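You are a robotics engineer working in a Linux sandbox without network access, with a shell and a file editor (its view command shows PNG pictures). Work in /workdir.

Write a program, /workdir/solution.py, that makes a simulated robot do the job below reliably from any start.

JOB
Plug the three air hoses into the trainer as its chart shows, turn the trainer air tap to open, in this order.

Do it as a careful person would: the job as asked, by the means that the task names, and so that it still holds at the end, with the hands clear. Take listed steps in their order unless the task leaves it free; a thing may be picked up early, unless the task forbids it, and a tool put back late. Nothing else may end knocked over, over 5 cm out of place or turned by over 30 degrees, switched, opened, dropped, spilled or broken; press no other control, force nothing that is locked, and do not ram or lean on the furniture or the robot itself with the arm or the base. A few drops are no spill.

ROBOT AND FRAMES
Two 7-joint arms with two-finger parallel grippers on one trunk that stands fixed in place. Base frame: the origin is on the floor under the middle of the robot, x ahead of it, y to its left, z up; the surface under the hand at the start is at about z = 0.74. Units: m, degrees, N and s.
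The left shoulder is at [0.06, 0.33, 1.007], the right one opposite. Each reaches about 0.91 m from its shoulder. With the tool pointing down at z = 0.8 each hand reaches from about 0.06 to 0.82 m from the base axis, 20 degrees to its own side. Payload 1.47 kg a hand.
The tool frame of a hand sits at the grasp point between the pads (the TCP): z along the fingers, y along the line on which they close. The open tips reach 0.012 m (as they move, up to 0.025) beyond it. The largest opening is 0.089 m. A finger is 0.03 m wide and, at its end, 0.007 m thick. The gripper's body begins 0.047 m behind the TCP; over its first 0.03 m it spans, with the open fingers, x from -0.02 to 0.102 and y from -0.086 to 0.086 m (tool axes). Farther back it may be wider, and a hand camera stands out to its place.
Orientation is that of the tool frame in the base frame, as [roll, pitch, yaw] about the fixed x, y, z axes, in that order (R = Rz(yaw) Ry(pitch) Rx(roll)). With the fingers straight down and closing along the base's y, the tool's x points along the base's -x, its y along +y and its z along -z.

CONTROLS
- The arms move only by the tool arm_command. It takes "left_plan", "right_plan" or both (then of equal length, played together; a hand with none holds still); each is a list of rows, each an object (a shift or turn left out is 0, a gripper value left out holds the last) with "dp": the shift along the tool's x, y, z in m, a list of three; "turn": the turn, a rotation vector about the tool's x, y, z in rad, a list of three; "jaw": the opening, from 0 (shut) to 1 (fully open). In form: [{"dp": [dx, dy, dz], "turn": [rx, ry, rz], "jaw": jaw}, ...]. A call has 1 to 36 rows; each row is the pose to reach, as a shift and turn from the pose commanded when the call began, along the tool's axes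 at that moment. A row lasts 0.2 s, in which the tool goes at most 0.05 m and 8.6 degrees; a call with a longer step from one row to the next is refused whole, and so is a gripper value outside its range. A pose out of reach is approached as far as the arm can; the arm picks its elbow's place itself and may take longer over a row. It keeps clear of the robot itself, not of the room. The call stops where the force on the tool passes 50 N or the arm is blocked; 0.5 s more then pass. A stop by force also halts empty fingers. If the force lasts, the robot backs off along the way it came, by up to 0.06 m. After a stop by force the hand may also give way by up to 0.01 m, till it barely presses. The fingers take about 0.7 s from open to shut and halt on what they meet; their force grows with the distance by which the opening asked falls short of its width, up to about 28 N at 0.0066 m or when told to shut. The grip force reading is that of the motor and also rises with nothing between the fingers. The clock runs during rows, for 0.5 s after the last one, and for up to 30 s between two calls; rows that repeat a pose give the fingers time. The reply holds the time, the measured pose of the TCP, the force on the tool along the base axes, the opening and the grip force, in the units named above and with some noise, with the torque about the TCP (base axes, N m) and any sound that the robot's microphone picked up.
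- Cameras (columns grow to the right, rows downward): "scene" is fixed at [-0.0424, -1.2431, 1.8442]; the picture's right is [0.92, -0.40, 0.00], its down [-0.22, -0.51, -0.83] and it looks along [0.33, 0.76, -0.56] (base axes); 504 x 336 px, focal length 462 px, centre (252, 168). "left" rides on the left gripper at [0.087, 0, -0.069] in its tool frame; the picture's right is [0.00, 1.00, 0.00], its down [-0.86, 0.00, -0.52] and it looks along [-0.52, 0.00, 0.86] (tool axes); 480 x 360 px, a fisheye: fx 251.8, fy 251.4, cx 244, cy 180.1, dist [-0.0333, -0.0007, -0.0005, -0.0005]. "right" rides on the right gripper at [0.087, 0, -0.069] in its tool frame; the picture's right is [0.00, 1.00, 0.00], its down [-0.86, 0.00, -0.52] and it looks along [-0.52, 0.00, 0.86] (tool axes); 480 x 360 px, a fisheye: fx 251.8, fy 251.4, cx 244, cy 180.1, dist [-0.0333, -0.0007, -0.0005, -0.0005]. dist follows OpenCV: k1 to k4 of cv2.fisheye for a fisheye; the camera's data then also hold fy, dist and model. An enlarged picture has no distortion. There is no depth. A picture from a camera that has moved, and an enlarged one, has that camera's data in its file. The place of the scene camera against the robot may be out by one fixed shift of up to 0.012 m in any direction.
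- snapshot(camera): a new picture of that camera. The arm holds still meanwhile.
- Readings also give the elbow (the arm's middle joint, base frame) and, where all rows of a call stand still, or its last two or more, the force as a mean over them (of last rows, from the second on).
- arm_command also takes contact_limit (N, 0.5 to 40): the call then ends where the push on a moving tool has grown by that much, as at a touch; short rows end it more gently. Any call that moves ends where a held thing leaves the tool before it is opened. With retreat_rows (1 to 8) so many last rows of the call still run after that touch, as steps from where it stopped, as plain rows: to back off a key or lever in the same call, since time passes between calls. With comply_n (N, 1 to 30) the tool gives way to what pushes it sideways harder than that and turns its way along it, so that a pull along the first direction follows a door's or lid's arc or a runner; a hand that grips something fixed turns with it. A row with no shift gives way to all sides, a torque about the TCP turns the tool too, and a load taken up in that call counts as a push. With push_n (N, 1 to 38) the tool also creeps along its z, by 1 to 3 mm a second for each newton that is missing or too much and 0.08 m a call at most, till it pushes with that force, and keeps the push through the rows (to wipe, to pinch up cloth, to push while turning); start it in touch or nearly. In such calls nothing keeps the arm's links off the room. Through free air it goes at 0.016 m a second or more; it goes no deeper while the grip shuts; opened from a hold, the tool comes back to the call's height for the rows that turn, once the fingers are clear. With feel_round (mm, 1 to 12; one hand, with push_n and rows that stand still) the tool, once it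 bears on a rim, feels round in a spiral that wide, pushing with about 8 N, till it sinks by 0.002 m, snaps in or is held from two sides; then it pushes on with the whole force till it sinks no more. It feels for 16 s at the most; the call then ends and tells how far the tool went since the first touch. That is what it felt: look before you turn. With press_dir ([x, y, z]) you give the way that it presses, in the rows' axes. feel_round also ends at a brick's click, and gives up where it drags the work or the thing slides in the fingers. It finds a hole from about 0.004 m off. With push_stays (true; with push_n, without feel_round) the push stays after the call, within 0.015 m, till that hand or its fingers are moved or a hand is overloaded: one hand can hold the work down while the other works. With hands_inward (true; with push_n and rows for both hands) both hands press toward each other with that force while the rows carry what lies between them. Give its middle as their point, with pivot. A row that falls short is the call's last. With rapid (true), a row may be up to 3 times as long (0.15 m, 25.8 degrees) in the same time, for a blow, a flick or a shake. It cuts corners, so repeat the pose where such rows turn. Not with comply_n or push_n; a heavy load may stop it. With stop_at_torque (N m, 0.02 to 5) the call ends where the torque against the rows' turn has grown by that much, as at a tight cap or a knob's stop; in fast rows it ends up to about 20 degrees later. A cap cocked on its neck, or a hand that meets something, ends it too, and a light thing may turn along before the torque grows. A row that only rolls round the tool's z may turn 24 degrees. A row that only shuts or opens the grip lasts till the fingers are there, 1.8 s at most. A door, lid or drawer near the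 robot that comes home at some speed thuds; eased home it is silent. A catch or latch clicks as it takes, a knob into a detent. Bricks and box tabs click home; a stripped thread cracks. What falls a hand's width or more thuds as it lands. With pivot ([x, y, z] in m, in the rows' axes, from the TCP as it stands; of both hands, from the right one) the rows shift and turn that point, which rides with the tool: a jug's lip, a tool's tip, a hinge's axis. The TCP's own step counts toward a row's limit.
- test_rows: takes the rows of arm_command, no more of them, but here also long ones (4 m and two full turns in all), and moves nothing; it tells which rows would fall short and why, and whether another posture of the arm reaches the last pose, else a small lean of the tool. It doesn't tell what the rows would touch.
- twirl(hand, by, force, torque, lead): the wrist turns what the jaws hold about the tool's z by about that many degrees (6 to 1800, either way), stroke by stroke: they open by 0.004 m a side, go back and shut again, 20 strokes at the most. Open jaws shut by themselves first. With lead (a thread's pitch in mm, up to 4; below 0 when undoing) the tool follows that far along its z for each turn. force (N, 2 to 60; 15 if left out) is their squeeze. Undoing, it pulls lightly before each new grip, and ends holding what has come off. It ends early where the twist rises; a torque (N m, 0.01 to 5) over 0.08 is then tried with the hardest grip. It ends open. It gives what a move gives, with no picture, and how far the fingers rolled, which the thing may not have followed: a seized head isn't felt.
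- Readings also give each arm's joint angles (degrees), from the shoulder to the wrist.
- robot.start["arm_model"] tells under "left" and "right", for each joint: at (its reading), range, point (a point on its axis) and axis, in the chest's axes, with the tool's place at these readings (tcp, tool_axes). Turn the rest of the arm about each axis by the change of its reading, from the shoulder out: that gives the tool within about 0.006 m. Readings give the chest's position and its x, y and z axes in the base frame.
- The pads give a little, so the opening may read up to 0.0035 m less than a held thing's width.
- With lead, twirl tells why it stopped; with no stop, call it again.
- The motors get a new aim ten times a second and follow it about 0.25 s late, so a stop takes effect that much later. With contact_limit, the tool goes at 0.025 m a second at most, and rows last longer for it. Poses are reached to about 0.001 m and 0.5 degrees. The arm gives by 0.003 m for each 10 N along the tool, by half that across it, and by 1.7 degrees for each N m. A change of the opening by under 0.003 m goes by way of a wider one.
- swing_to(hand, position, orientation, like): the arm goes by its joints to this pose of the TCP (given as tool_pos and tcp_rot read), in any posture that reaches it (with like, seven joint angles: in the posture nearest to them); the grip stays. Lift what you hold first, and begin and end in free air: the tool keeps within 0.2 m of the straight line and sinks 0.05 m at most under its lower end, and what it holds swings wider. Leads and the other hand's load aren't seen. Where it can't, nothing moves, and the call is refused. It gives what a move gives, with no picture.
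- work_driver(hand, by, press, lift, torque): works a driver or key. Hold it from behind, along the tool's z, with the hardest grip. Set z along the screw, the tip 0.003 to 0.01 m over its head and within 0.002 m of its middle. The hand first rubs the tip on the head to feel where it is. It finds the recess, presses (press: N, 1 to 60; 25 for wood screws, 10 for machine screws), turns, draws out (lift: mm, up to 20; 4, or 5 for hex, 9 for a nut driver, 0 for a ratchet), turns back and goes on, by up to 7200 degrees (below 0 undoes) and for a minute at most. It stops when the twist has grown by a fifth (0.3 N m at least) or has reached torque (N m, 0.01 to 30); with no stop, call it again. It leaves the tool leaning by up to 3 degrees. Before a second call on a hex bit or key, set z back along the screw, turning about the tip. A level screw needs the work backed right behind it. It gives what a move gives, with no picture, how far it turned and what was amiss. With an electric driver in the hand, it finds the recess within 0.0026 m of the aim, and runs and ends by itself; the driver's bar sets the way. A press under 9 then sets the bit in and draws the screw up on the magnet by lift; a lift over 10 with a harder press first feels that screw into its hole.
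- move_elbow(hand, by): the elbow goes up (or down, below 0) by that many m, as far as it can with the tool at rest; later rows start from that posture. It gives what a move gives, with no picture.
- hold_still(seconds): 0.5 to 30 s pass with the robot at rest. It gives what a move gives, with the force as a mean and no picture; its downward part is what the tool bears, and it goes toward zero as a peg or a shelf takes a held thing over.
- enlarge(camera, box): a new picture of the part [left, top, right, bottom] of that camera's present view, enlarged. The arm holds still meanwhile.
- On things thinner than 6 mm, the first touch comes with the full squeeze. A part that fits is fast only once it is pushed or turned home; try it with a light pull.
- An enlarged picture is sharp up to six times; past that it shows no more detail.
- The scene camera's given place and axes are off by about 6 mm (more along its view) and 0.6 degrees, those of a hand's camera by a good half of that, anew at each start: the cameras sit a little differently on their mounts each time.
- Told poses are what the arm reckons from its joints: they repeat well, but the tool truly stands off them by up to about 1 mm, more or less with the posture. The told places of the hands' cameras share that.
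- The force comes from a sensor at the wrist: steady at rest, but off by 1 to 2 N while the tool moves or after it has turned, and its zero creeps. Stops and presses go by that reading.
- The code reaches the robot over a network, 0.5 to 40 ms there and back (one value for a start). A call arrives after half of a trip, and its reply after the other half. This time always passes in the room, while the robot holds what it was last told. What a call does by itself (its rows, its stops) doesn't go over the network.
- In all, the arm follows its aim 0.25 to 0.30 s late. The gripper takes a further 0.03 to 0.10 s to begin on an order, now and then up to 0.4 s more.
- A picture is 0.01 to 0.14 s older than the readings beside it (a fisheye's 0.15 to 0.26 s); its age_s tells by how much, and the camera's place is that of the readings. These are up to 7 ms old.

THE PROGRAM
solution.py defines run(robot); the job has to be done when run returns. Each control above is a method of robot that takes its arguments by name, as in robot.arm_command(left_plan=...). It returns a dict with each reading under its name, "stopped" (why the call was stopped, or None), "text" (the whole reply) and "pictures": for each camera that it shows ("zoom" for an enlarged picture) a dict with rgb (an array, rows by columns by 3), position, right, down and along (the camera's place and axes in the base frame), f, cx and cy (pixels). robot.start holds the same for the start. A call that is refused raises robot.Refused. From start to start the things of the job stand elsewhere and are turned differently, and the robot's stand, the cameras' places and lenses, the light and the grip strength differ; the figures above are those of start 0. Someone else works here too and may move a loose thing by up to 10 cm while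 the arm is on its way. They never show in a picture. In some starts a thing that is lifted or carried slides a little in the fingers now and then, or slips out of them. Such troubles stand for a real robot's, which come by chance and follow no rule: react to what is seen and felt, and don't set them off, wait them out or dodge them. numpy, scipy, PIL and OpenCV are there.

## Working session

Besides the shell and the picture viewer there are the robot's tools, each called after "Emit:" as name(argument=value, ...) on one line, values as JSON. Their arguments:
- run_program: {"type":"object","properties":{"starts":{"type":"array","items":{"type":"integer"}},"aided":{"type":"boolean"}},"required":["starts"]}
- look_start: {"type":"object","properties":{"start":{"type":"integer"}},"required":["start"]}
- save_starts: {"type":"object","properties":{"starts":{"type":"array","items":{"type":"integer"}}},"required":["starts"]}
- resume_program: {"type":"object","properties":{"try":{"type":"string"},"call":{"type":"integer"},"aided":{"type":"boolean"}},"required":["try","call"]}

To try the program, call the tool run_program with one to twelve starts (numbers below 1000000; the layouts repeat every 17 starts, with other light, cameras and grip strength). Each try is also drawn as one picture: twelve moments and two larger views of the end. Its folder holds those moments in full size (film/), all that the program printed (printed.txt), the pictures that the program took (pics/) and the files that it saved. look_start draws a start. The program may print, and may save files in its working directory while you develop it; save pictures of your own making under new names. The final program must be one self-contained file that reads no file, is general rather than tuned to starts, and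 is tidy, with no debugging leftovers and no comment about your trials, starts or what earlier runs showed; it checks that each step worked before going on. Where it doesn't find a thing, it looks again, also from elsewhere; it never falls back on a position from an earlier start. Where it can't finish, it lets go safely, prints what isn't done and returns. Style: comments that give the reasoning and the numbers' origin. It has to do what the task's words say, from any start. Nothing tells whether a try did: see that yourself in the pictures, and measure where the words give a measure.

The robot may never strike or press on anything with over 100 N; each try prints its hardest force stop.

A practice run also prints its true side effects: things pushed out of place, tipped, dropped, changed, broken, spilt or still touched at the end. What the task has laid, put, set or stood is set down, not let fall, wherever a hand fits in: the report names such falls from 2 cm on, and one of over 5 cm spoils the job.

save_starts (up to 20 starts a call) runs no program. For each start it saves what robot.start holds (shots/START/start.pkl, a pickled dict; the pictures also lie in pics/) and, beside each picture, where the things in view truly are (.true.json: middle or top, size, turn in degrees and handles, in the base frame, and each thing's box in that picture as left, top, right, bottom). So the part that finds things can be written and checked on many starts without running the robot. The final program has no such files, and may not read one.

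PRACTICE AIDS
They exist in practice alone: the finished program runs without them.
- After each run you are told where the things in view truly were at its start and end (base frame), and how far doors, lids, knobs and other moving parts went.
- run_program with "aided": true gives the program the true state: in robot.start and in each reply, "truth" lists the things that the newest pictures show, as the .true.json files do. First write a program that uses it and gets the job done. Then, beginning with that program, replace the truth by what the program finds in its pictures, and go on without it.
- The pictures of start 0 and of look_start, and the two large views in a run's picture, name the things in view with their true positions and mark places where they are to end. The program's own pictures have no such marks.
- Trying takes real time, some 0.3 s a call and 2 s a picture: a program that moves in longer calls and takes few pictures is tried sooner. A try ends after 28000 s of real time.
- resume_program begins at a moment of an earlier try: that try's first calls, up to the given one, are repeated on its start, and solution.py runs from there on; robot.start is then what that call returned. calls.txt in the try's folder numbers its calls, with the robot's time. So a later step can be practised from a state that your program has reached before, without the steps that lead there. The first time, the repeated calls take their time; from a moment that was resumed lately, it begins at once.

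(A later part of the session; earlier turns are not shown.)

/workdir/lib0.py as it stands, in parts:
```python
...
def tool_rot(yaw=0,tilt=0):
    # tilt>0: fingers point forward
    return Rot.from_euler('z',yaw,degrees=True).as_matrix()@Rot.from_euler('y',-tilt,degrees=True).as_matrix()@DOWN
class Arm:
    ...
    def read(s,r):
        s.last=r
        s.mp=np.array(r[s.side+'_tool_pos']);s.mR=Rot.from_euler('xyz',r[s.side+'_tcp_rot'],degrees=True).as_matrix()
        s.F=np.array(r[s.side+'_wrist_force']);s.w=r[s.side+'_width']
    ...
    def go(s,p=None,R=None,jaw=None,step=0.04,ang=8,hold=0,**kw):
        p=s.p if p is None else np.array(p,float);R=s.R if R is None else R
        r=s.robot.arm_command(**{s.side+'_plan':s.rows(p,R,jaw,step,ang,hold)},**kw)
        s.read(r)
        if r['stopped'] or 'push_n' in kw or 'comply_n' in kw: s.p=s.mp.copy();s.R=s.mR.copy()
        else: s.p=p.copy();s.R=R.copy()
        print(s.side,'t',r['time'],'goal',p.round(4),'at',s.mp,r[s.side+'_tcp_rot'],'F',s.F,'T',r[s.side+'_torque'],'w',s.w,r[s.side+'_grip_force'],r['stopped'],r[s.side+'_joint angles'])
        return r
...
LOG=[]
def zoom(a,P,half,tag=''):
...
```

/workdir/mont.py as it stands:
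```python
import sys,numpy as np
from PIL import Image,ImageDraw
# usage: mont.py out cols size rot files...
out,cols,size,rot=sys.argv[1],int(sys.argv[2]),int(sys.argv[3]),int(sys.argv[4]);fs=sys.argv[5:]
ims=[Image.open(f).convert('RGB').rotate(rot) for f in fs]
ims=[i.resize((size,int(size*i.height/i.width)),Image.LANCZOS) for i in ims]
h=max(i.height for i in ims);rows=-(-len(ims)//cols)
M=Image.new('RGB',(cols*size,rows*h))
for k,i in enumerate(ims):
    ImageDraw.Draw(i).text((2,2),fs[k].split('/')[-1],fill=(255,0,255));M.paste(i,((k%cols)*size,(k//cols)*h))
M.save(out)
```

Emit:
run_program(starts=[0], aided=true)

```text
start 0: the program ran to its end; ended at 235 s after 182 calls; force stops 1, the hardest at 63 N; side effects: at yellow hose a on the floor; picture: runs/004_start0/film.png
truly, at the start (base frame, m): blue air hose middle [0.383, 0.18, 0.743]; blue hose plug middle [0.362, 0.418, 0.747], turned 5.0 degrees; blue hose plug middle [0.401, -0.058, 0.747], turned 5.0 degrees; red air hose middle [0.483, 0.107, 0.743]; red hose plug middle [0.485, 0.346, 0.747], turned -1.0 degrees; red hose plug middle [0.477, -0.132, 0.747], turned -1.0 degrees; yellow air hose middle [0.391, -0.066, 0.743]; yellow hose plug middle [0.35, 0.169, 0.747], turned 10.0 degrees; yellow hose plug middle [0.43, -0.302, 0.747], turned 10.0 degrees; trainer air tap middle [0.576, 0.275, 0.828], turned to -0.0 degrees (shut 0.0, open 90.0)
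truly, at the end (base frame, m): blue air hose middle [0.393, 0.158, 0.754]; blue hose plug middle [0.524, 0.238, 0.782], turned -90.0 degrees; blue hose plug middle [0.508, 0.068, 0.747], turned 94.0 degrees; red air hose middle [0.431, -0.022, 0.749]; red hose plug middle [0.524, 0.125, 0.782], turned -90.0 degrees; red hose plug middle [0.502, -0.23, 0.747], turned 30.0 degrees; yellow air hose middle [0.295, -0.327, 0.016]; yellow hose plug middle [0.13, -0.187, 0.057], turned -63.0 degrees; trainer air tap middle [0.576, 0.275, 0.828], turned to -0.0 degrees (shut 0.0, open 90.0); blue valve middle [0.383, -0.608, 0.771], turned -90.0 degrees; red valve middle [0.487, -0.608, 0.771], turned -90.0 degrees; blue valve middle [0.383, -0.658, 0.771], turned -90.0 degrees; valve board middle [0.435, -0.658, 0.744], turned -90.0 degrees; blanking block middle [0.487, -0.658, 0.761], turned -90.0 degrees
truly, parts that move: trainer air tap turns from 0 (shut) to 90 (open) degrees: -0 at the start, -0 to -0 on the way, -0 at the end
5181 -0.1843  0.8018] [180.0, -0.8, 179.7] F [-0.3  0.   0.1] T [0.01, -0.05, 0.02] w 0.0 23.0 None [5.7, 17.5, 12.0, 124.9, -5.4, 39.0, -158.3]
[]
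right t 218.9 goal [ 0.52   -0.1837  0.802 ] at [ 0.5199 -0.185   0.8008] [-179.9, -0.9, 179.7] F [-3.  -1.   0.3] T [0.04, -0.12, 0.0] w 0.0 22.6 None [5.7, 17.8, 11.9, 124.5, -5.5, 39.0, -158.3]
[]
right t 220.3 goal [ 0.522  -0.1837  0.802 ] at [ 0.5199 -0.185   0.8008] [-179.9, -0.8, 179.8] F [-6.2 -0.9  2.6] T [0.03, -0.21, 0.01] w 0.0 22.6 None [5.7, 17.8, 11.9, 124.5, -5.5, 38.9, -158.4]
[]
right t 221.5 goal [ 0.521  -0.1837  0.802 ] at [ 0.5199 -0.185   0.8008] [-179.9, -0.8, 179.8] F [-6.1 -1.   2.6] T [0.06, -0.2, 0.0] w 0.0 22.0 None [5.7, 17.8, 11.9, 124.5, -5.5, 38.9, -158.4]
right t 222.6 goal [ 0.52   -0.1837  0.802 ] at [ 0.5199 -0.1849  0.8009] [-179.9, -0.9, 179.7] F [-3.6 -0.8  0. ] T [0.02, -0.13, 0.0] w 0.0 22.2 None [5.7, 17.8, 11.9, 124.4, -5.5, 39.1, -158.3]
right t 223.8 goal [ 0.519  -0.1837  0.802 ] at [ 0.52  -0.185  0.801] [180.0, -0.8, 179.7] F [-0.7  0.   0.3] T [0.0, -0.08, 0.01] w 0.0 22.9 None [5.7, 17.8, 11.9, 124.6, -5.4, 38.9, -158.4]
right t 224.9 goal [ 0.518  -0.1837  0.802 ] at [ 0.5189 -0.1842  0.8009] [180.0, -0.8, 179.7] F [-0.4  0.   0.2] T [0.01, -0.06, 0.01] w 0.0 22.4 None [5.7, 17.7, 12.0, 124.7, -5.4, 38.9, -158.3]
right t 226.1 goal [ 0.517  -0.1837  0.802 ] at [ 0.5175 -0.1846  0.8012] [180.0, -0.8, 179.7] F [-0.2  0.2  0.1] T [-0.01, -0.03, 0.01] w 0.0 23.1 None [5.7, 17.4, 12.0, 125.0, -5.4, 38.8, -158.3]
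right t 227.2 goal [ 0.516  -0.1837  0.802 ] at [ 0.5168 -0.1846  0.8012] [180.0, -0.8, 179.7] F [-0.2  0.1  0.2] T [0.0, -0.03, 0.01] w 0.0 22.7 None [5.7, 17.3, 12.0, 125.2, -5.4, 38.8, -158.3]
right t 228.8 goal [ 0.516  -0.1837  0.802 ] at [ 0.5168 -0.1846  0.8012] [-179.9, -0.8, 179.7] F [-0.2  0.2  0.1] T [-0.02, -0.02, 0.0] w 0.0307 0.1 None [5.7, 17.3, 12.0, 125.2, -5.4, 38.8, -158.3]
right t 230.0 goal [ 0.511  -0.1837  0.882 ] at [ 0.5122 -0.1847  0.8815] [180.0, -0.8, 179.7] F [-0.4  0.1 -0.1] T [0.0, -0.04, 0.0] w 0.0307 0.1 None [4.5, 7.7, 13.6, 122.6, -2.1, 50.7, -160.4]
right t 232.1 goal [ 0.35 -0.35  1.05] at [ 0.3529 -0.3504  1.0516] [-179.7, -0.8, 159.7] F [0.4 0.3 0.1] T [-0.03, 0.06, 0.02] w 0.0307 0.1 None [-6.9, -35.8, 2.2, 134.6, 1.2, 82.1, -165.1]
left t 234.9 goal [0.4  0.1  1.05] at [0.3995 0.1007 1.0504] [-179.9, 0.0, 179.7] F [ 0.1  0.2 -0.1] T [-0.03, -0.01, 0.0] w 0.0307 0.1 None [-2.0, -16.2, 31.4, 117.3, 8.7, 76.7, -153.9]
```

View /workdir/runs/004_start0/film.png

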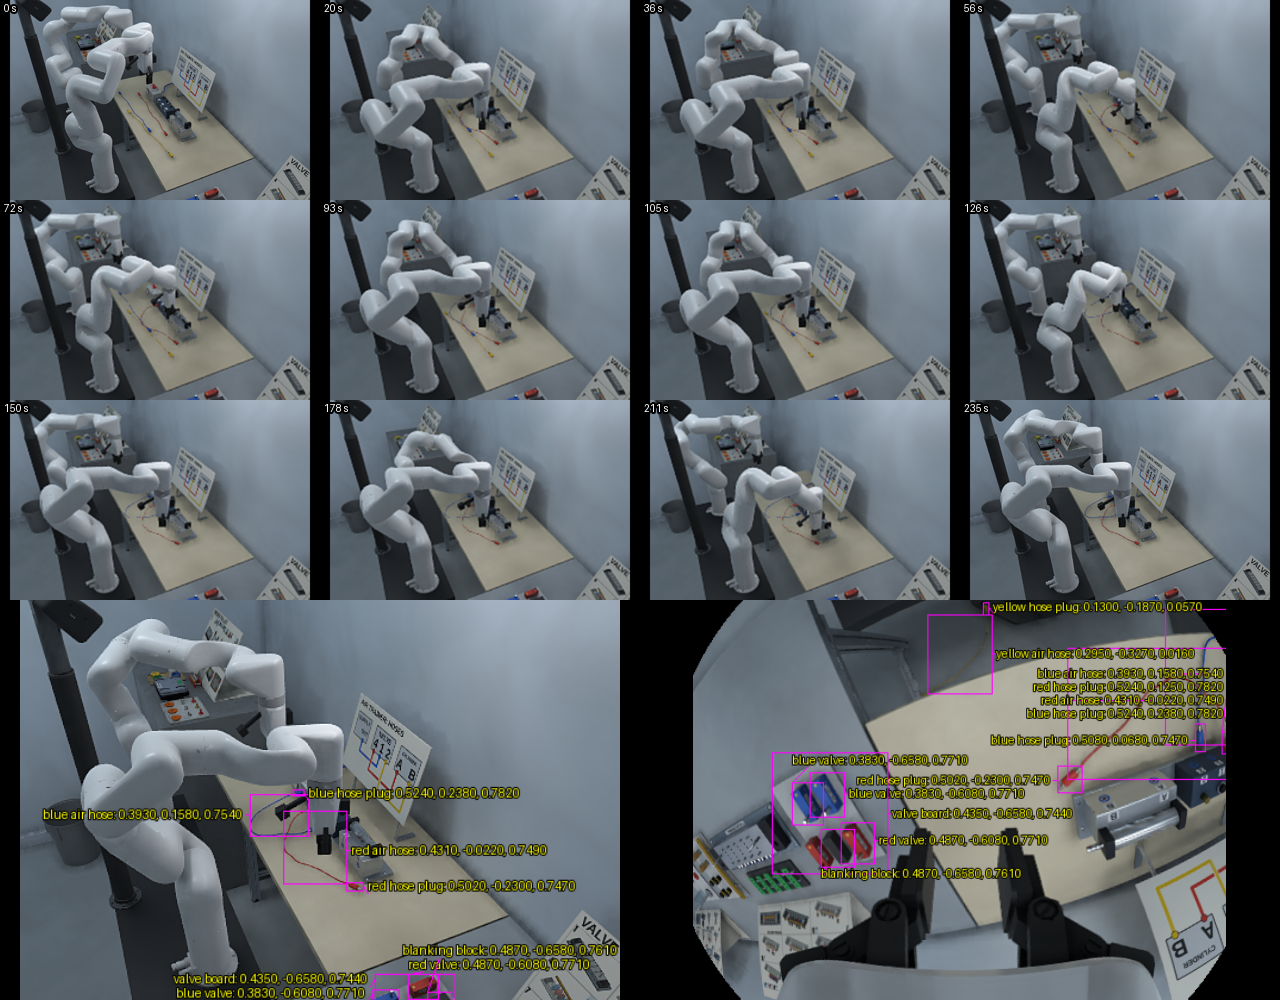

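```bash
cd /workdir; grep -v '^\[\]' runs/004_start0/printed.txt | sed -E 's/ \[[^]]*\]$//; s/  +/ /g; s/ None//' | cut -c1-210 | sed -n 3,50p; python3 mont.py v/a.png 5 300 180 $(ls runs/004_start0/pics/*zoom.png | head -25)
```

```text
{'name': 'red hose plug', 'centre': [0.485, 0.346, 0.747], 'size': [0.016, 0.016, 0.052], 'yaw': -1.0, 'tilt': 90, 'foot_top_z': [0.737, 0.758]} 90.0 89.0
{'name': 'red hose plug', 'centre': [0.477, -0.132, 0.747], 'size': [0.016, 0.016, 0.052], 'yaw': -1.0, 'tilt': 90, 'foot_top_z': [0.737, 0.758]} -92.38594403038883 -91.0
left t 6.4 goal [0.4849 0.339 0.82 ] at [0.4853 0.3392 0.8201] [179.7, -0.2, -90.6] F [-0.3 0.1 0. ] T [-0.07, -0.06, -0.03] w 0.0307 0.1
left t 7.8 goal [0.4849 0.339 0.7674] at [0.4848 0.339 0.767 ] [179.8, -0.1, -90.8] F [-0.4 0.3 0.2] T [-0.1, -0.08, -0.03] w 0.0307 0.1
left t 9.6 goal [0.4849 0.339 0.7674] at [0.4847 0.3391 0.7669] [179.7, -0.1, -90.8] F [-0.3 0.6 0. ] T [-0.14, -0.06, -0.02] w 0.0149 27.9
left t 10.5 goal [0.4849 0.339 0.802 ] at [0.4847 0.3385 0.8018] [179.7, -0.1, -90.8] F [-0.6 0. -0.2] T [-0.06, -0.1, -0.04] w 0.0149 27.4
left t 13.5 goal [0.476 0.1263 0.802 ] at [0.4765 0.1265 0.8019] [179.8, 0.1, -179.9] F [-0.1 0.5 -0.3] T [-0.07, -0.02, 0.01] w 0.0149 28.1
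left t 15.0 goal [0.499 0.1263 0.802 ] at [0.499 0.126 0.802] [179.9, 0.1, -179.8] F [-0.1 0.4 0. ] T [-0.06, -0.02, -0.01] w 0.0149 27.8
left t 16.6 goal [0.504 0.1263 0.802 ] at [0.504 0.1259 0.8017] [179.9, 0.0, -179.9] F [-0.9 -0.8 -0.6] T [-0.07, 0.03, -0.04] w 0.0149 27.8
left t 18.2 goal [0.508 0.1263 0.802 ] at [0.5066 0.125 0.8012] [180.0, -0.1, 179.9] F [-3.2 -1.8 0.2] T [-0.11, -0.01, -0.08] w 0.0149 28.0
left t 19.5 goal [0.511 0.1263 0.802 ] at [0.5093 0.1253 0.8016] [180.0, -0.1, 179.9] F [-4. -1.3 0.6] T [-0.07, -0.07, -0.06] w 0.0149 28.1
left t 20.9 goal [0.514 0.1263 0.802 ] at [0.511 0.125 0.8016] [179.9, -0.2, 179.9] F [-6.9 -0.8 2.7] T [-0.06, -0.01, -0.04] w 0.0149 28.1
left t 22.2 goal [0.516 0.1263 0.802 ] at [0.5119 0.1251 0.8014] [179.9, -0.4, 179.9] F [-10.2 -0.1 3.8] T [-0.07, 0.03, -0.02] w 0.0149 27.9
left t 23.6 goal [0.518 0.1263 0.802 ] at [0.5126 0.1252 0.8016] [179.8, -0.5, -180.0] F [-12.3 0.5 4.8] T [-0.04, 0.06, 0.01] w 0.0149 28.0
left t 24.9 goal [0.52 0.1263 0.802 ] at [0.5155 0.1251 0.8017] [179.9, -0.4, 179.9] F [-10.1 -0.6 3.1] T [-0.07, 0.06, -0.04] w 0.0149 28.5
['heard: snap']
left t 26.3 goal [0.522 0.1263 0.802 ] at [0.517 0.1251 0.8018] [179.8, -0.5, 179.9] F [-11.6 -0.3 4.6] T [0.0, 0.09, 0.0] w 0.0149 28.3
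left t 27.4 goal [0.521 0.1263 0.802 ] at [0.517 0.1252 0.8017] [179.9, -0.4, 179.9] F [-8.9 -1.7 2.8] T [-0.02, 0.08, -0.03] w 0.0149 27.8
left t 28.6 goal [0.52 0.1263 0.802 ] at [0.5169 0.1252 0.8017] [179.9, -0.3, 179.9] F [-6.5 -1.4 1.5] T [-0.03, 0.06, -0.04] w 0.0149 28.5
left t 29.7 goal [0.519 0.1263 0.802 ] at [0.5169 0.1252 0.8017] [179.9, -0.2, 179.9] F [-6.6 -1.4 1.8] T [-0.03, 0.05, -0.03] w 0.0149 28.4
left t 30.9 goal [0.518 0.1263 0.802 ] at [0.5169 0.1252 0.8016] [-180.0, -0.2, 179.9] F [-4.9 -2.2 0.5] T [-0.03, 0.01, -0.04] w 0.0149 27.6
left t 32.0 goal [0.517 0.1263 0.802 ] at [0.5169 0.1252 0.8016] [180.0, -0.1, 179.9] F [-1.1 -2.2 -2.7] T [-0.07, 0.04, -0.07] w 0.0149 27.9
left t 33.2 goal [0.516 0.1263 0.802 ] at [0.5169 0.1252 0.8016] [180.0, 0.0, 179.9] F [ 0.9 -2.9 -3.7] T [-0.11, 0.04, -0.08] w 0.0149 27.9
left t 34.9 goal [0.516 0.1263 0.802 ] at [0.5169 0.1252 0.8016] [180.0, 0.0, 179.9] F [0. 0.5 0. ] T [-0.07, 0.0, 0.0] w 0.0305 0.1
left t 36.1 goal [0.511 0.1263 0.882 ] at [0.5103 0.1266 0.8821] [-179.9, 0.0, 179.9] F [-0.2 0.4 -0.1] T [-0.07, -0.04, -0.01] w 0.0305 0.1
left t 38.5 goal [0.35 0.35 1.05] at [0.3496 0.3508 1.0499] [-179.7, -0.1, -160.1] F [ 0. 0.3 -0.3] T [-0.05, 0.0, -0.01] w 0.0305 0.1
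right t 40.6 goal [ 0.4 -0.05 1.05] at [ 0.4006 -0.0493 1.0502] [-179.8, 0.0, 179.9] F [0.4 0.2 0.3] T [-0.02, 0.04, 0.01] w 0.0888 0.0
{'name': 'red hose plug', 'centre': [0.524, 0.125, 0.782], 'size': [0.016, 0.016, 0.052], 'yaw': -90.0, 'tilt': 90, 'foot_top_z': [0.772, 0.792]} 19.334808537826405 0.0
{'name': 'red hose plug', 'centre': [0.499, -0.225, 0.747], 'size': [0.016, 0.016, 0.052], 'yaw': 15.0, 'tilt': 90, 'foot_top_z': [0.737, 0.758]} -75.37912601136833 -75.0
right t 43.3 goal [ 0.4972 -0.2182 0.82 ] at [ 0.4976 -0.2187 0.8198] [179.9, 0.2, 104.9] F [ 0.8 1.1 -0.1] T [-0.13, 0.13, 0.05] w 0.0307 0.0
right t 44.6 goal [ 0.4972 -0.2182 0.7674] at [ 0.5027 -0.2165 0.8019] [173.0, 0.4, 105.0] F [-0.9 2.7 1.7] T [-0.25, -0.06, 0.09] w 0.0307 0.4 stopped in row 4 (right hand): the force on the tool passed its li
right t 46.4 goal [ 0.5027 -0.2165 0.8019] at [ 0.5031 -0.217 0.8014] [173.8, 0.1, 105.0] F [1. 1.4 0.1] T [-0.18, 0.17, 0.03] w 0.0 22.4
right t 47.1 goal [ 0.4972 -0.2182 0.802 ] at [ 0.4971 -0.2186 0.8015] [173.8, 0.1, 105.1] F [1. 1.5 0. ] T [-0.19, 0.16, 0.03] w 0.0 23.1
right t 49.7 goal [ 0.476 -0.0837 0.802 ] at [ 0.4761 -0.0843 0.8015] [-179.9, -0.9, 179.9] F [-0.4 -0.3 -0.2] T [0.04, -0.05, 0.0] w 0.0 22.4
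right t 51.2 goal [ 0.499 -0.0837 0.802 ] at [ 0.4997 -0.085 0.8015] [180.0, -0.8, 179.7] F [-0.1 0.1 0. ] T [-0.01, -0.01, 0.01] w 0.0 23.1
right t 52.8 goal [ 0.504 -0.0837 0.802 ] at [ 0.5048 -0.0841 0.8017] [180.0, -0.8, 179.7] F [ 0. 0. -0.2] T [0.01, 0.0, 0.0] w 0.0 22.5
right t 54.4 goal [ 0.508 -0.0837 0.802 ] at [ 0.5085 -0.0843 0.8016] [180.0, -0.8, 179.7] F [-0.2 0. 0.1] T [0.01, -0.05, 0.0] w 0.0 22.8
right t 55.7 goal [ 0.511 -0.0837 0.802 ] at [ 0.5118 -0.0844 0.8016] [180.0, -0.8, 179.7] F [-0.2 0.1 -0.1] T [-0.01, -0.03, 0.0] w 0.0 22.4
right t 57.0 goal [ 0.514 -0.0837 0.802 ] at [ 0.5149 -0.0849 0.8016] [180.0, -0.8, 179.7] F [-0.1 -0.1 -0.2] T [0.02, -0.02, 0.01] w 0.0 22.8
right t 58.4 goal [ 0.516 -0.0837 0.802 ] at [ 0.5159 -0.0844 0.8016] [180.0, -0.8, 179.7] F [-0.1 0.2 -0.3] T [-0.02, -0.02, 0.01] w 0.0 22.3
right t 59.7 goal [ 0.518 -0.0837 0.802 ] at [ 0.5186 -0.0842 0.8016] [180.0, -0.8, 179.7] F [-0.5 -0.1 -0.2] T [0.01, -0.07, 0.01] w 0.0 22.5
right t 61.1 goal [ 0.52 -0.0837 0.802 ] at [ 0.52 -0.0845 0.8011] [180.0, -0.8, 179.8] F [-2.6 -0.2 0.7] T [0.07, -0.05, 0.01] w 0.0 23.3
right t 62.4 goal [ 0.522 -0.0837 0.802 ] at [ 0.52 -0.0845 0.8011] [180.0, -0.7, 179.8] F [-5.9 -1.7 2.4] T [0.09, -0.13, 0.0] w 0.0 22.2
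right t 63.6 goal [ 0.521 -0.0837 0.802 ] at [ 0.52 -0.0845 0.8011] [180.0, -0.7, 179.8] F [-5.9 -1.5 2.4] T [0.08, -0.13, -0.01] w 0.0 23.2
right t 64.8 goal [ 0.52 -0.0837 0.802 ] at [ 0.52 -0.0845 0.8011] [180.0, -0.7, 179.8] F [-3. -0.2 0.8] T [0.08, -0.09, 0.01] w 0.0 22.6
right t 65.9 goal [ 0.519 -0.0837 0.802 ] at [ 0.52 -0.0846 0.8012] [-180.0, -0.8, 179.7] F [-0.7 -0.2 0.1] T [0.04, -0.04, 0.0] w 0.0 22.9
right t 67.0 goal [ 0.518 -0.0837 0.802 ] at [ 0.5188 -0.0849 0.8014] [-180.0, -0.8, 179.7] F [-0.1 -0.3 0. ] T [0.05, -0.01, 0.0] w 0.0 23.0
right t 68.2 goal [ 0.517 -0.0837 0.802 ] at [ 0.5178 -0.0846 0.8013] [-180.0, -0.8, 179.7] F [ 0.1 -0.3 0. ] T [0.05, 0.01, 0.0] w 0.0 22.4
```

View /workdir/v/a.png

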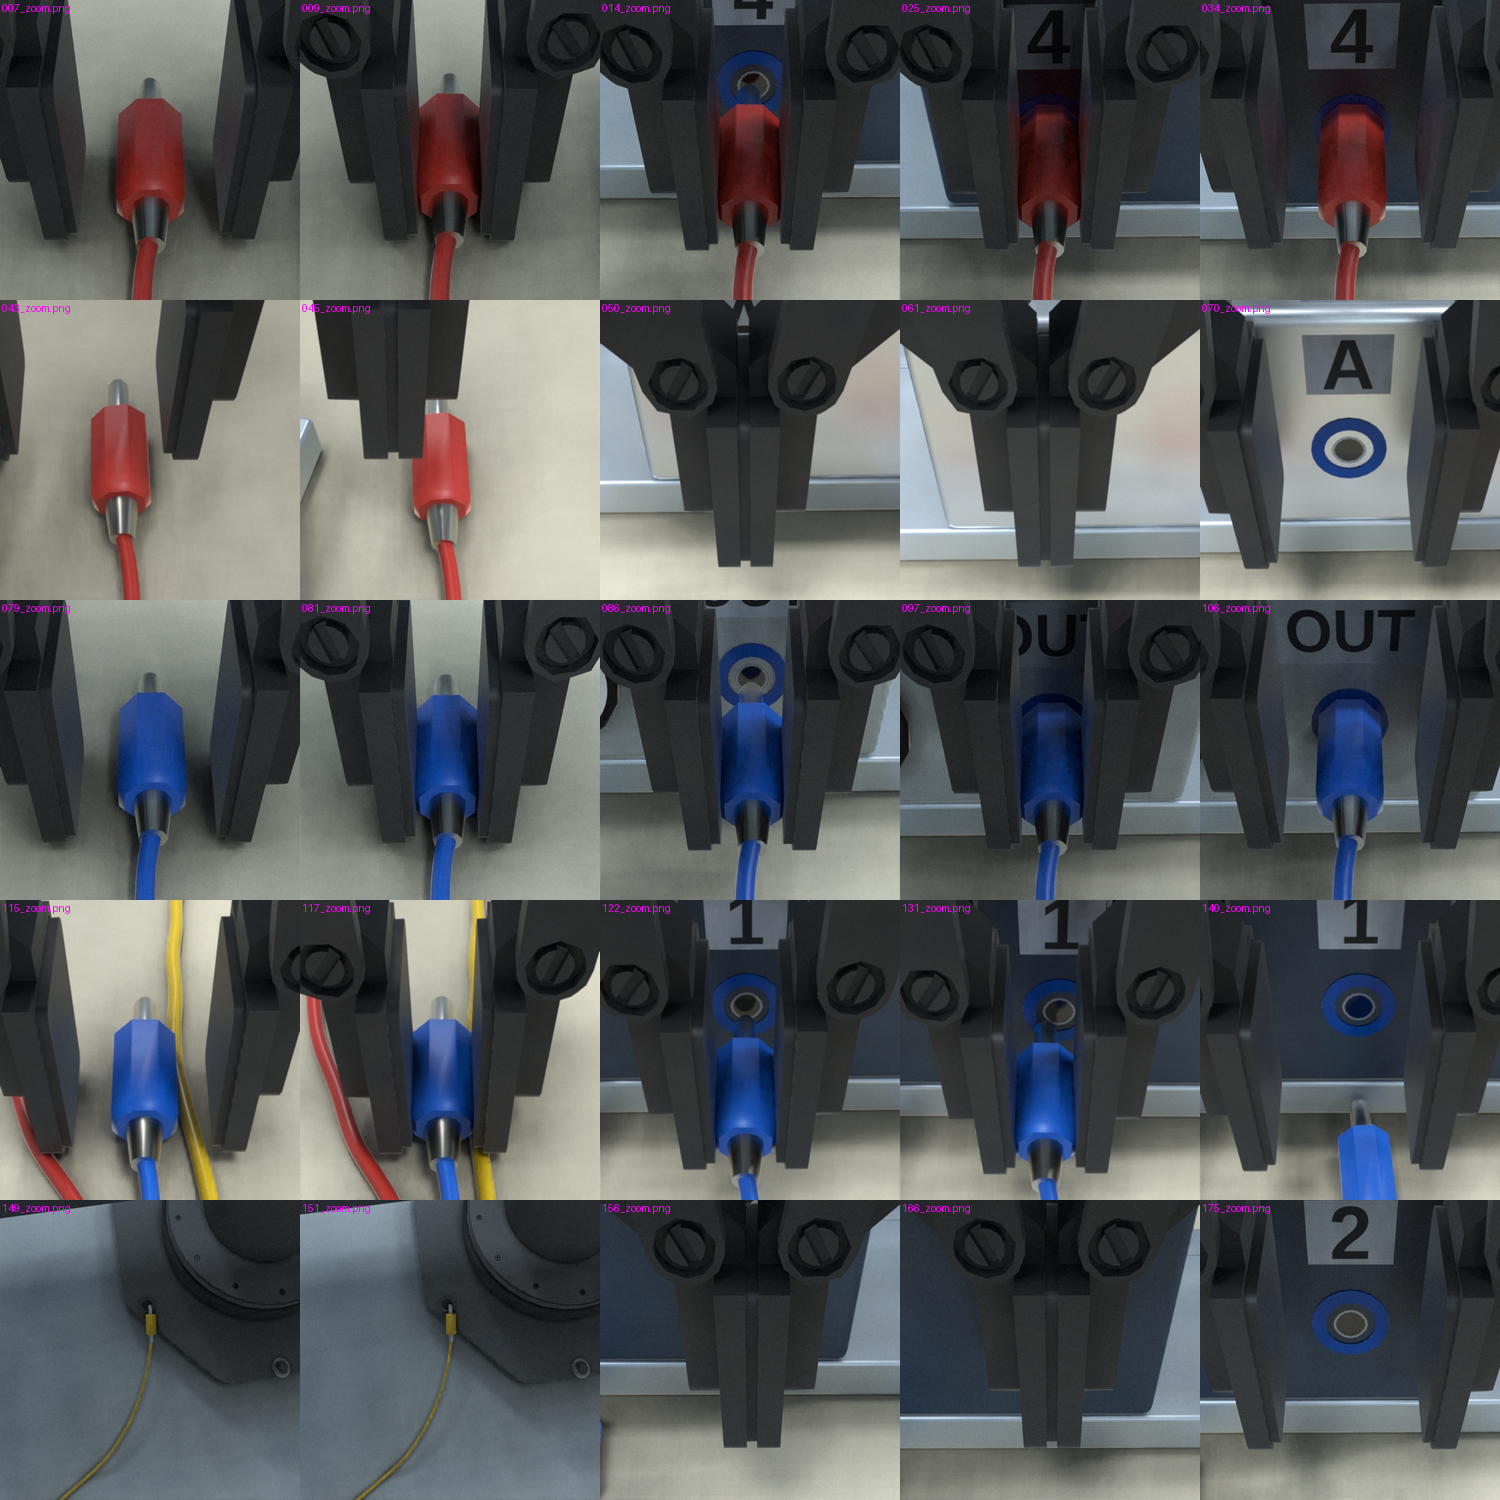

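```bash
cd /workdir; cat lib0.py > solution.py; cat >> solution.py <<'EOF'
def run(robot):
    L=Arm(robot,'left');a=Arm(robot,'right')
    L.go([0.35,0.35,1.05],tool_rot(20))
    F=0.486
    # views of the trainer for its shape
    for p,yaw,tilt,tgt in [([0.55,-0.18,0.95],0,-28,[0.52,-0.18,0.8]),([0.55,0.02,0.95],0,-28,[0.52,0.02,0.8]),([0.50,-0.36,0.83],90,35,[0.5,-0.25,0.8])][:2]:
        a.go(p,tool_rot(yaw,tilt),hold=2);zoom(a,tgt,125,'shape')
    a.go([0.38,-0.18,0.9],tool_rot(-90),jaw=0.28)
    for y in [-0.25,-0.18,-0.09,0.02,0.20]:
        for roll in [0,10,20]:
            R=Rot.from_euler('y',-roll,degrees=True).as_matrix()@tool_rot(-90)
            tip=lambda d,h=0.008:np.array([F-d,y,0.74+h])-R@[0,0,0.025]
            a.p=a.mp.copy();a.R=a.mR.copy()
            a.go(tip(0.065),R,hold=1)
            a.go(tip(0.01),step=0.002,contact_limit=2.5)
            print('PROBE',y,roll,F-(a.mp+a.mR@[0,0,0.025])[0])
            a.go(tip(0.065),R)
    a.go([0.40,-0.1,0.80],tool_rot(-90))
    a.go([0.36,0.0,0.80],tool_rot(-90))
    L.go([0.30,0.22,0.90],tool_rot(-60,30),jaw=1)
    zoom(L,a.mp+[0,0,0.05],100,'grip');LOG[-1]['other']=(a.mp,a.mR)
    a.go([0.38,0.0,0.80],tool_rot(0))
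    zoom(L,a.mp+[-0.03,0,0.05],100,'grip');LOG[-1]['other']=(a.mp,a.mR)
    a.go([0.35,-0.35,1.0],tool_rot(-20))
    L.go([0.40,0.22,0.97],tool_rot(0,0))
    L.go([0.55,0.22,0.95],tool_rot(0,-28),hold=2);zoom(L,[0.52,0.22,0.8],125,'shape')
    L.go([0.35,0.05,1.0],tool_rot(0,30),hold=2);zoom(L,[0.68,0.05,0.95],170,'shape')
EOF
```

```text
(no output)
```

Emit:
run_program(starts=[10], aided=true)

```text
start 10: the program ran to its end; ended at 114 s after 63 calls; force stops 0; side effects: none; picture: runs/005_start10/film.png
truly, at the start (base frame, m): blue air hose middle [0.362, 0.11, 0.745]; blue hose plug middle [0.361, 0.348, 0.747], turned 1.0 degrees; blue hose plug middle [0.392, -0.125, 0.748], turned 15.0 degrees; red air hose middle [0.383, 0.036, 0.743]; red hose plug middle [0.385, 0.273, 0.747], turned 1.0 degrees; red hose plug middle [0.368, -0.203, 0.747], turned -1.0 degrees; yellow air hose middle [0.33, -0.09, 0.743]; yellow hose plug middle [0.306, 0.148, 0.747], turned 5.0 degrees; yellow hose plug middle [0.351, -0.328, 0.747], turned 5.0 degrees; trainer air tap middle [0.526, 0.225, 0.828], turned to -0.0 degrees (shut 0.0, open 90.0)
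truly, at the end (base frame, m): blue air hose middle [0.349, 0.134, 0.743]; blue hose plug middle [0.371, 0.37, 0.747], turned -11.0 degrees; blue hose plug middle [0.384, -0.098, 0.748], turned 20.0 degrees; red air hose middle [0.381, 0.036, 0.743]; red hose plug middle [0.385, 0.274, 0.747], turned 3.0 degrees; red hose plug middle [0.368, -0.202, 0.747], turned 2.0 degrees; yellow air hose middle [0.33, -0.09, 0.743]; yellow hose plug middle [0.306, 0.148, 0.747], turned 5.0 degrees; yellow hose plug middle [0.351, -0.328, 0.747], turned 5.0 degrees; trainer air tap middle [0.526, 0.225, 0.828], turned to -0.0 degrees (shut 0.0, open 90.0); blue valve middle [0.333, -0.658, 0.771], turned -90.0 degrees; red valve middle [0.437, -0.658, 0.771], turned -90.0 degrees; blue valve middle [0.333, -0.708, 0.771], turned -90.0 degrees; blanking block middle [0.437, -0.708, 0.761], turned -90.0 degrees; valve board middle [0.385, -0.708, 0.744], turned -90.0 degrees
truly, parts that move: trainer air tap turns from 0 (shut) to 90 (open) degrees: -0 at the start, -0 to -0 on the way, -0 at the end; gauge needle turns from 0 (shut) to 243 (open) degrees: -0 at the start, -0 to -0 on the way, -0 at the end
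6.6, -17.9, 34.6, -14.6]
right t 98.1 goal [0.4674 0.2    0.7715] at [0.4554 0.1999 0.7712] [160.4, -0.1, 90.3] F [-0.1  0.4 -0.3] T [-0.06, 0.05, -0.02] w 0.0245 0.0 stopped in row 24 (right hand): the force on the tool changed by as much as was asked; the commanded pose now lies on the row's line, as far along as the tool got [64.7, 44.8, -9.7, 90.1, -16.7, 36.0, -19.1]
PROBE 0.2 20 0.022214040937661772
right t 99.2 goal [0.4124 0.2    0.7715] at [0.4127 0.1996 0.7712] [160.0, 0.1, 89.9] F [ 0.2  0.2 -0.3] T [-0.03, 0.02, -0.01] w 0.0245 0.2 None [69.4, 41.2, -10.7, 96.3, -18.7, 34.9, -13.5]
right t 101.5 goal [ 0.4 -0.1  0.8] at [ 0.3993 -0.0997  0.8009] [179.9, 0.1, 89.9] F [ 0.7  0.2 -0.2] T [-0.02, 0.11, -0.01] w 0.0245 0.1 None [38.3, 6.0, -4.0, 141.1, 0.5, 32.9, -56.1]
right t 102.6 goal [0.36 0.   0.8 ] at [3.603e-01 3.000e-04 8.004e-01] [179.9, 0.3, 89.9] F [ 0.7  0.2 -0.2] T [-0.03, 0.09, 0.0] w 0.0245 0.0 None [45.9, 11.7, 2.0, 133.2, -1.2, 35.2, -41.1]
left t 105.4 goal [0.3  0.22 0.9 ] at [0.3021 0.2224 0.9065] [-178.9, 28.9, 123.5] F [-3.8 -0.8 -1.3] T [0.0, -0.55, 0.26] w 0.0889 0.0 None [69.2, -115.9, -66.2, 172.8, -71.1, 89.7, -175.4]
right t 108.3 goal [0.38 0.   0.8 ] at [3.796e-01 1.000e-04 8.005e-01] [-179.9, 0.3, -180.0] F [ 0.7 -0.4  0.1] T [0.04, 0.1, -0.01] w 0.0245 0.1 None [36.0, 13.7, 10.0, 130.6, -4.5, 35.8, -130.7]
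right t 111.9 goal [ 0.35 -0.35  1.  ] at [ 0.3488 -0.3488  1.0012] [-179.7, 0.0, 160.1] F [ 1.  -0.2  0. ] T [0.02, 0.16, -0.01] w 0.0245 0.1 None [13.6, -38.7, -13.5, 143.8, -9.0, 74.4, -154.7]
left t 112.9 goal [0.4  0.22 0.97] at [0.3136 0.2234 0.915 ] [-176.7, 25.6, 131.5] F [-2.4 -0.5 -0.6] T [0.03, -0.34, 0.15] w 0.0889 0.1 stopped in row 3 (left hand): the arm was blocked (forearm on something outside); the commanded pose is now the measured one [74.4, -106.7, -61.4, 169.0, -68.3, 86.1, -165.8]
left t 113.7 goal [0.55 0.22 0.95] at [0.3142 0.2227 0.9145] [-176.1, 25.5, 132.2] F [-2.9  0.1 -0.7] T [-0.06, -0.43, 0.17] w 0.0889 0.0 stopped in row 2 (left hand): the arm was blocked (forearm on something outside); the commanded pose is now the measured one [74.5, -106.6, -61.8, 168.9, -68.4, 85.9, -165.2]
left t 114.5 goal [0.35 0.05 1.  ] at [0.3141 0.2213 0.915 ] [-175.6, 25.8, 132.8] F [-2.7 -0.6 -1.2] T [0.0, -0.41, 0.18] w 0.0889 0.0 stopped in row 2 (left hand): the arm was blocked (forearm on something outside); the commanded pose is now the measured one [74.5, -106.6, -61.9, 168.9, -68.2, 85.5, -164.7]
```

```bash
cd /workdir; grep PROBE runs/005_start10/printed.txt; python3 mont.py v/a.png 3 480 180 $(ls runs/005_start10/pics/*zoom.png | head -4); python3 mont.py v/b.png 2 504 0 $(ls runs/005_start10/film/* | tail -1) shots/0/pics/000_scene.png
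```

```text
PROBE -0.25 0 0.06201288615492884
PROBE -0.25 10 0.039301929079937625
PROBE -0.25 20 0.022150120997122213
PROBE -0.18 0 0.06202546849255092
PROBE -0.18 10 0.03812987650331884
PROBE -0.18 20 0.02190859223699182
PROBE -0.09 0 0.024687266285380594
PROBE -0.09 10 0.018529944622091232
PROBE -0.09 20 0.017649496416858257
PROBE 0.02 0 0.06290000000000001
PROBE 0.02 10 0.03965887716768057
PROBE 0.02 20 0.022008507635359553
PROBE 0.2 0 0.06268726628538057
PROBE 0.2 10 0.03854476252084921
PROBE 0.2 20 0.022214040937661772
```

View /workdir/v/a.png

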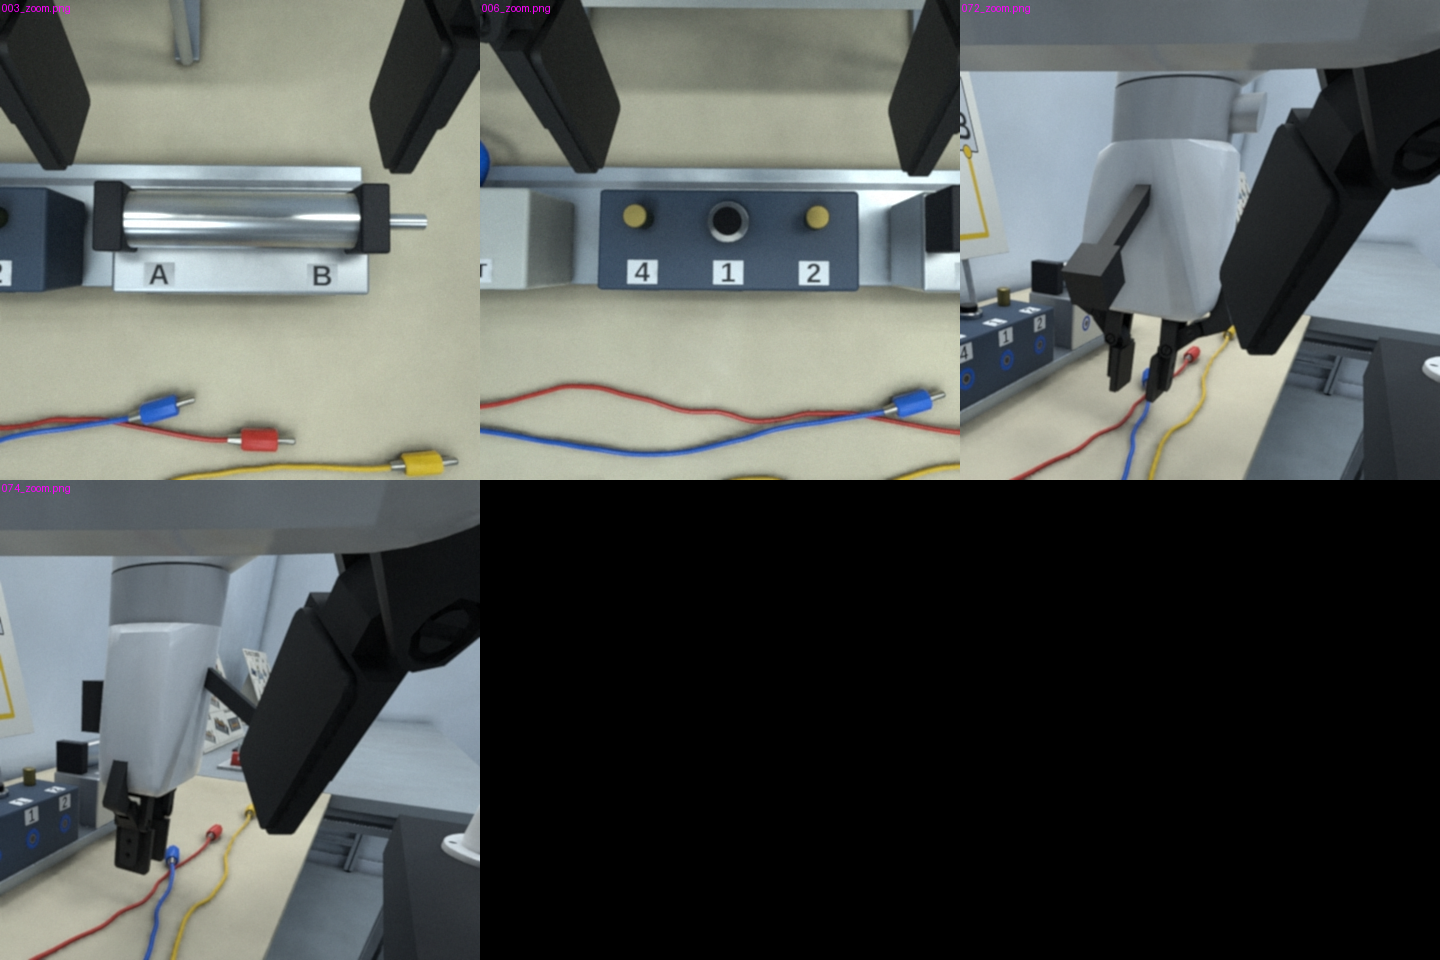

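View /workdir/v/b.png

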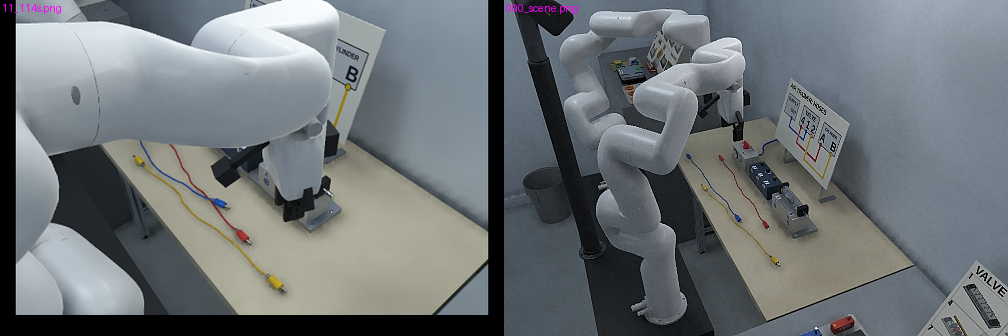

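```bash
cd /workdir; cat >> lib0.py <<'EOF'
def plugs(tr,col):
    h=[t for t in tr if t['name']==col+' air hose'][0];E=np.array(h['corners'][:2]);out=[]
    for t in tr:
        if t['name']==col+' hose plug':
            c=np.array(t['centre']);d=c-np.array(h['centre'])
            y=np.degrees(np.arctan2(d[1],d[0]));y2=t['yaw']+90+180*round((y-t['yaw']-90)/180);print('TRUE',t['name'],c,y2,t['tilt'],t['foot_top_z'])
            out.append((c,y2))
    return out
def both(L,Rr,pl,Rl,pr,Rrr,n):
    plan={}
    for a,p,R in [(L,pl,Rl),(Rr,pr,Rrr)]:
        dp=a.R.T@(np.array(p)-a.p);rv=Rot.from_matrix(a.R.T@R).as_rotvec()
        plan[a.side+'_plan']=[dict(dp=(dp*k/n).tolist(),turn=(rv*k/n).tolist()) for k in range(1,n+1)];a.p=np.array(p);a.R=R
    r=L.robot.arm_command(**plan);L.read(r);Rr.read(r);print('both',L.mp,Rr.mp,L.F,Rr.F,L.w,Rr.w,r['stopped'])
def sync(a):a.p=a.mp.copy();a.R=a.mR.copy()
def heard(r):print('HEARD',[l for l in r['text'].split('\n') if not l.startswith(('left_','right_','chest','time','left j','right j'))],[k for k in r if not k.startswith(('left','right'))])
EOF
cat lib0.py > solution.py; cat >> solution.py <<'EOF'
def run(robot):
    L=Arm(robot,'left');Rr=Arm(robot,'right');F=0.486;Y=0.175
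    home={L:[0.35,0.35,1.05],Rr:[0.35,-0.35,1.05]}
    def truth():
        tr=[]
        for c in ['left','right']:tr+=robot.snapshot(camera=c)['truth']
        return tr
    L.go(home[L],tool_rot(20,0))
    a=Rr
    a.go([0.456,-0.213,0.80],tool_rot(0),jaw=0.03)
    a.go([0.456,-0.213,0.775],step=0.002,contact_limit=2)
    r=a.go(a.p+[-0.05,0,0],step=0.005,push_n=3);heard(r)
    a.go(a.p+[0,0,0.05],jaw=0.4);plugs(zoom(a,[0.43,-0.213,0.747],90)['truth'],'red')
    Rr.go(home[Rr],tool_rot(-20,0))
    for col,ys in [('red',(-0.149,-0.359)),('blue',(-0.036,-0.204)),('yellow',(-0.259,-0.459))]:
        tr=truth();P=sorted(plugs(tr,col),key=lambda p:-p[0][1])
        for a,(c,yaw) in [(L,P[0]),(Rr,P[-1])]:
            sync(a)
            d=np.array([np.cos(np.radians(yaw)),np.sin(np.radians(yaw)),0]);g=c-0.008*d
            a.go([g[0],g[1],0.82],tool_rot(yaw),jaw=0.28)
            a.go([g[0],g[1],0.7698],step=0.005,contact_limit=4)
            zoom(a,c,45,'pre')
            a.go(jaw=0,hold=2)
            zoom(a,c,45,'held')
        both(L,Rr,[*L.p[:2],0.8045],L.R,[*Rr.p[:2],0.8045],Rr.R,4)
        m=Y+np.mean(ys)
        both(L,Rr,[F-0.06,Y+ys[0],0.8045],tool_rot(0),[F-0.09,Y+ys[0]-0.3,0.8045],tool_rot(-30),20)
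        robot.snapshot(camera='scene')
        for a,y in [(L,Y+ys[0]-0.001),(Rr,Y+ys[1]-0.001)]:
            a.go([F-0.06,y,0.8045],tool_rot(0),step=0.02,hold=2)
            zoom(a,a.mp+[0.01,0,-0.02],50,'front')
            if col=='red':
              for o in [(0,0),(1,0),(2,0),(3,0),(-1,0),(-2,0),(-3,0),(0,1),(0,2),(0,-1),(0,-2)]:
                sync(a);a.go([F-0.038,y+o[0]/1e3,0.8045+o[1]/1e3],tool_rot(0),step=0.01,hold=1);p0=a.mp
                a.go(a.p+[0.011,0,0],step=0.001,contact_limit=4)
                print('PROBE',o,(p0-[F,y,0.8045])*1000,(a.mp-[F,y,0.8045])*1000,a.F)
            sync(a);a.go([F-0.038,y+(0.003 if col=='blue' else 0),0.8045],tool_rot(0),step=0.01,hold=2)
            zoom(a,a.mp+[0.01,0,-0.02],50,'front')
            kw=dict(feel_round=4) if col=='blue' else {}
            try: r=a.go(hold=12,push_n=18,press_dir=[-1,0,0],**kw);heard(r)
            except robot.Refused as e:
                print('REFUSED',e);r=a.go(hold=12,push_n=18,press_dir=[-1,0,0],feel_round=3);heard(r)
            zoom(a,a.mp+[0.01,0,-0.02],50,'in')
            r=a.go(a.p-[0.012,0,0],step=0.001,contact_limit=6);heard(r)
            a.go(jaw=0.3,hold=2)
            zoom(a,a.mp+[0.01,0,-0.02],50,'rel')
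            a.go(a.p+[-0.005,0,0.08])
            a.go(home[a],tool_rot(20 if a is L else -20))
        robot.snapshot(camera='scene')
EOF
```

```text
(no output)
```

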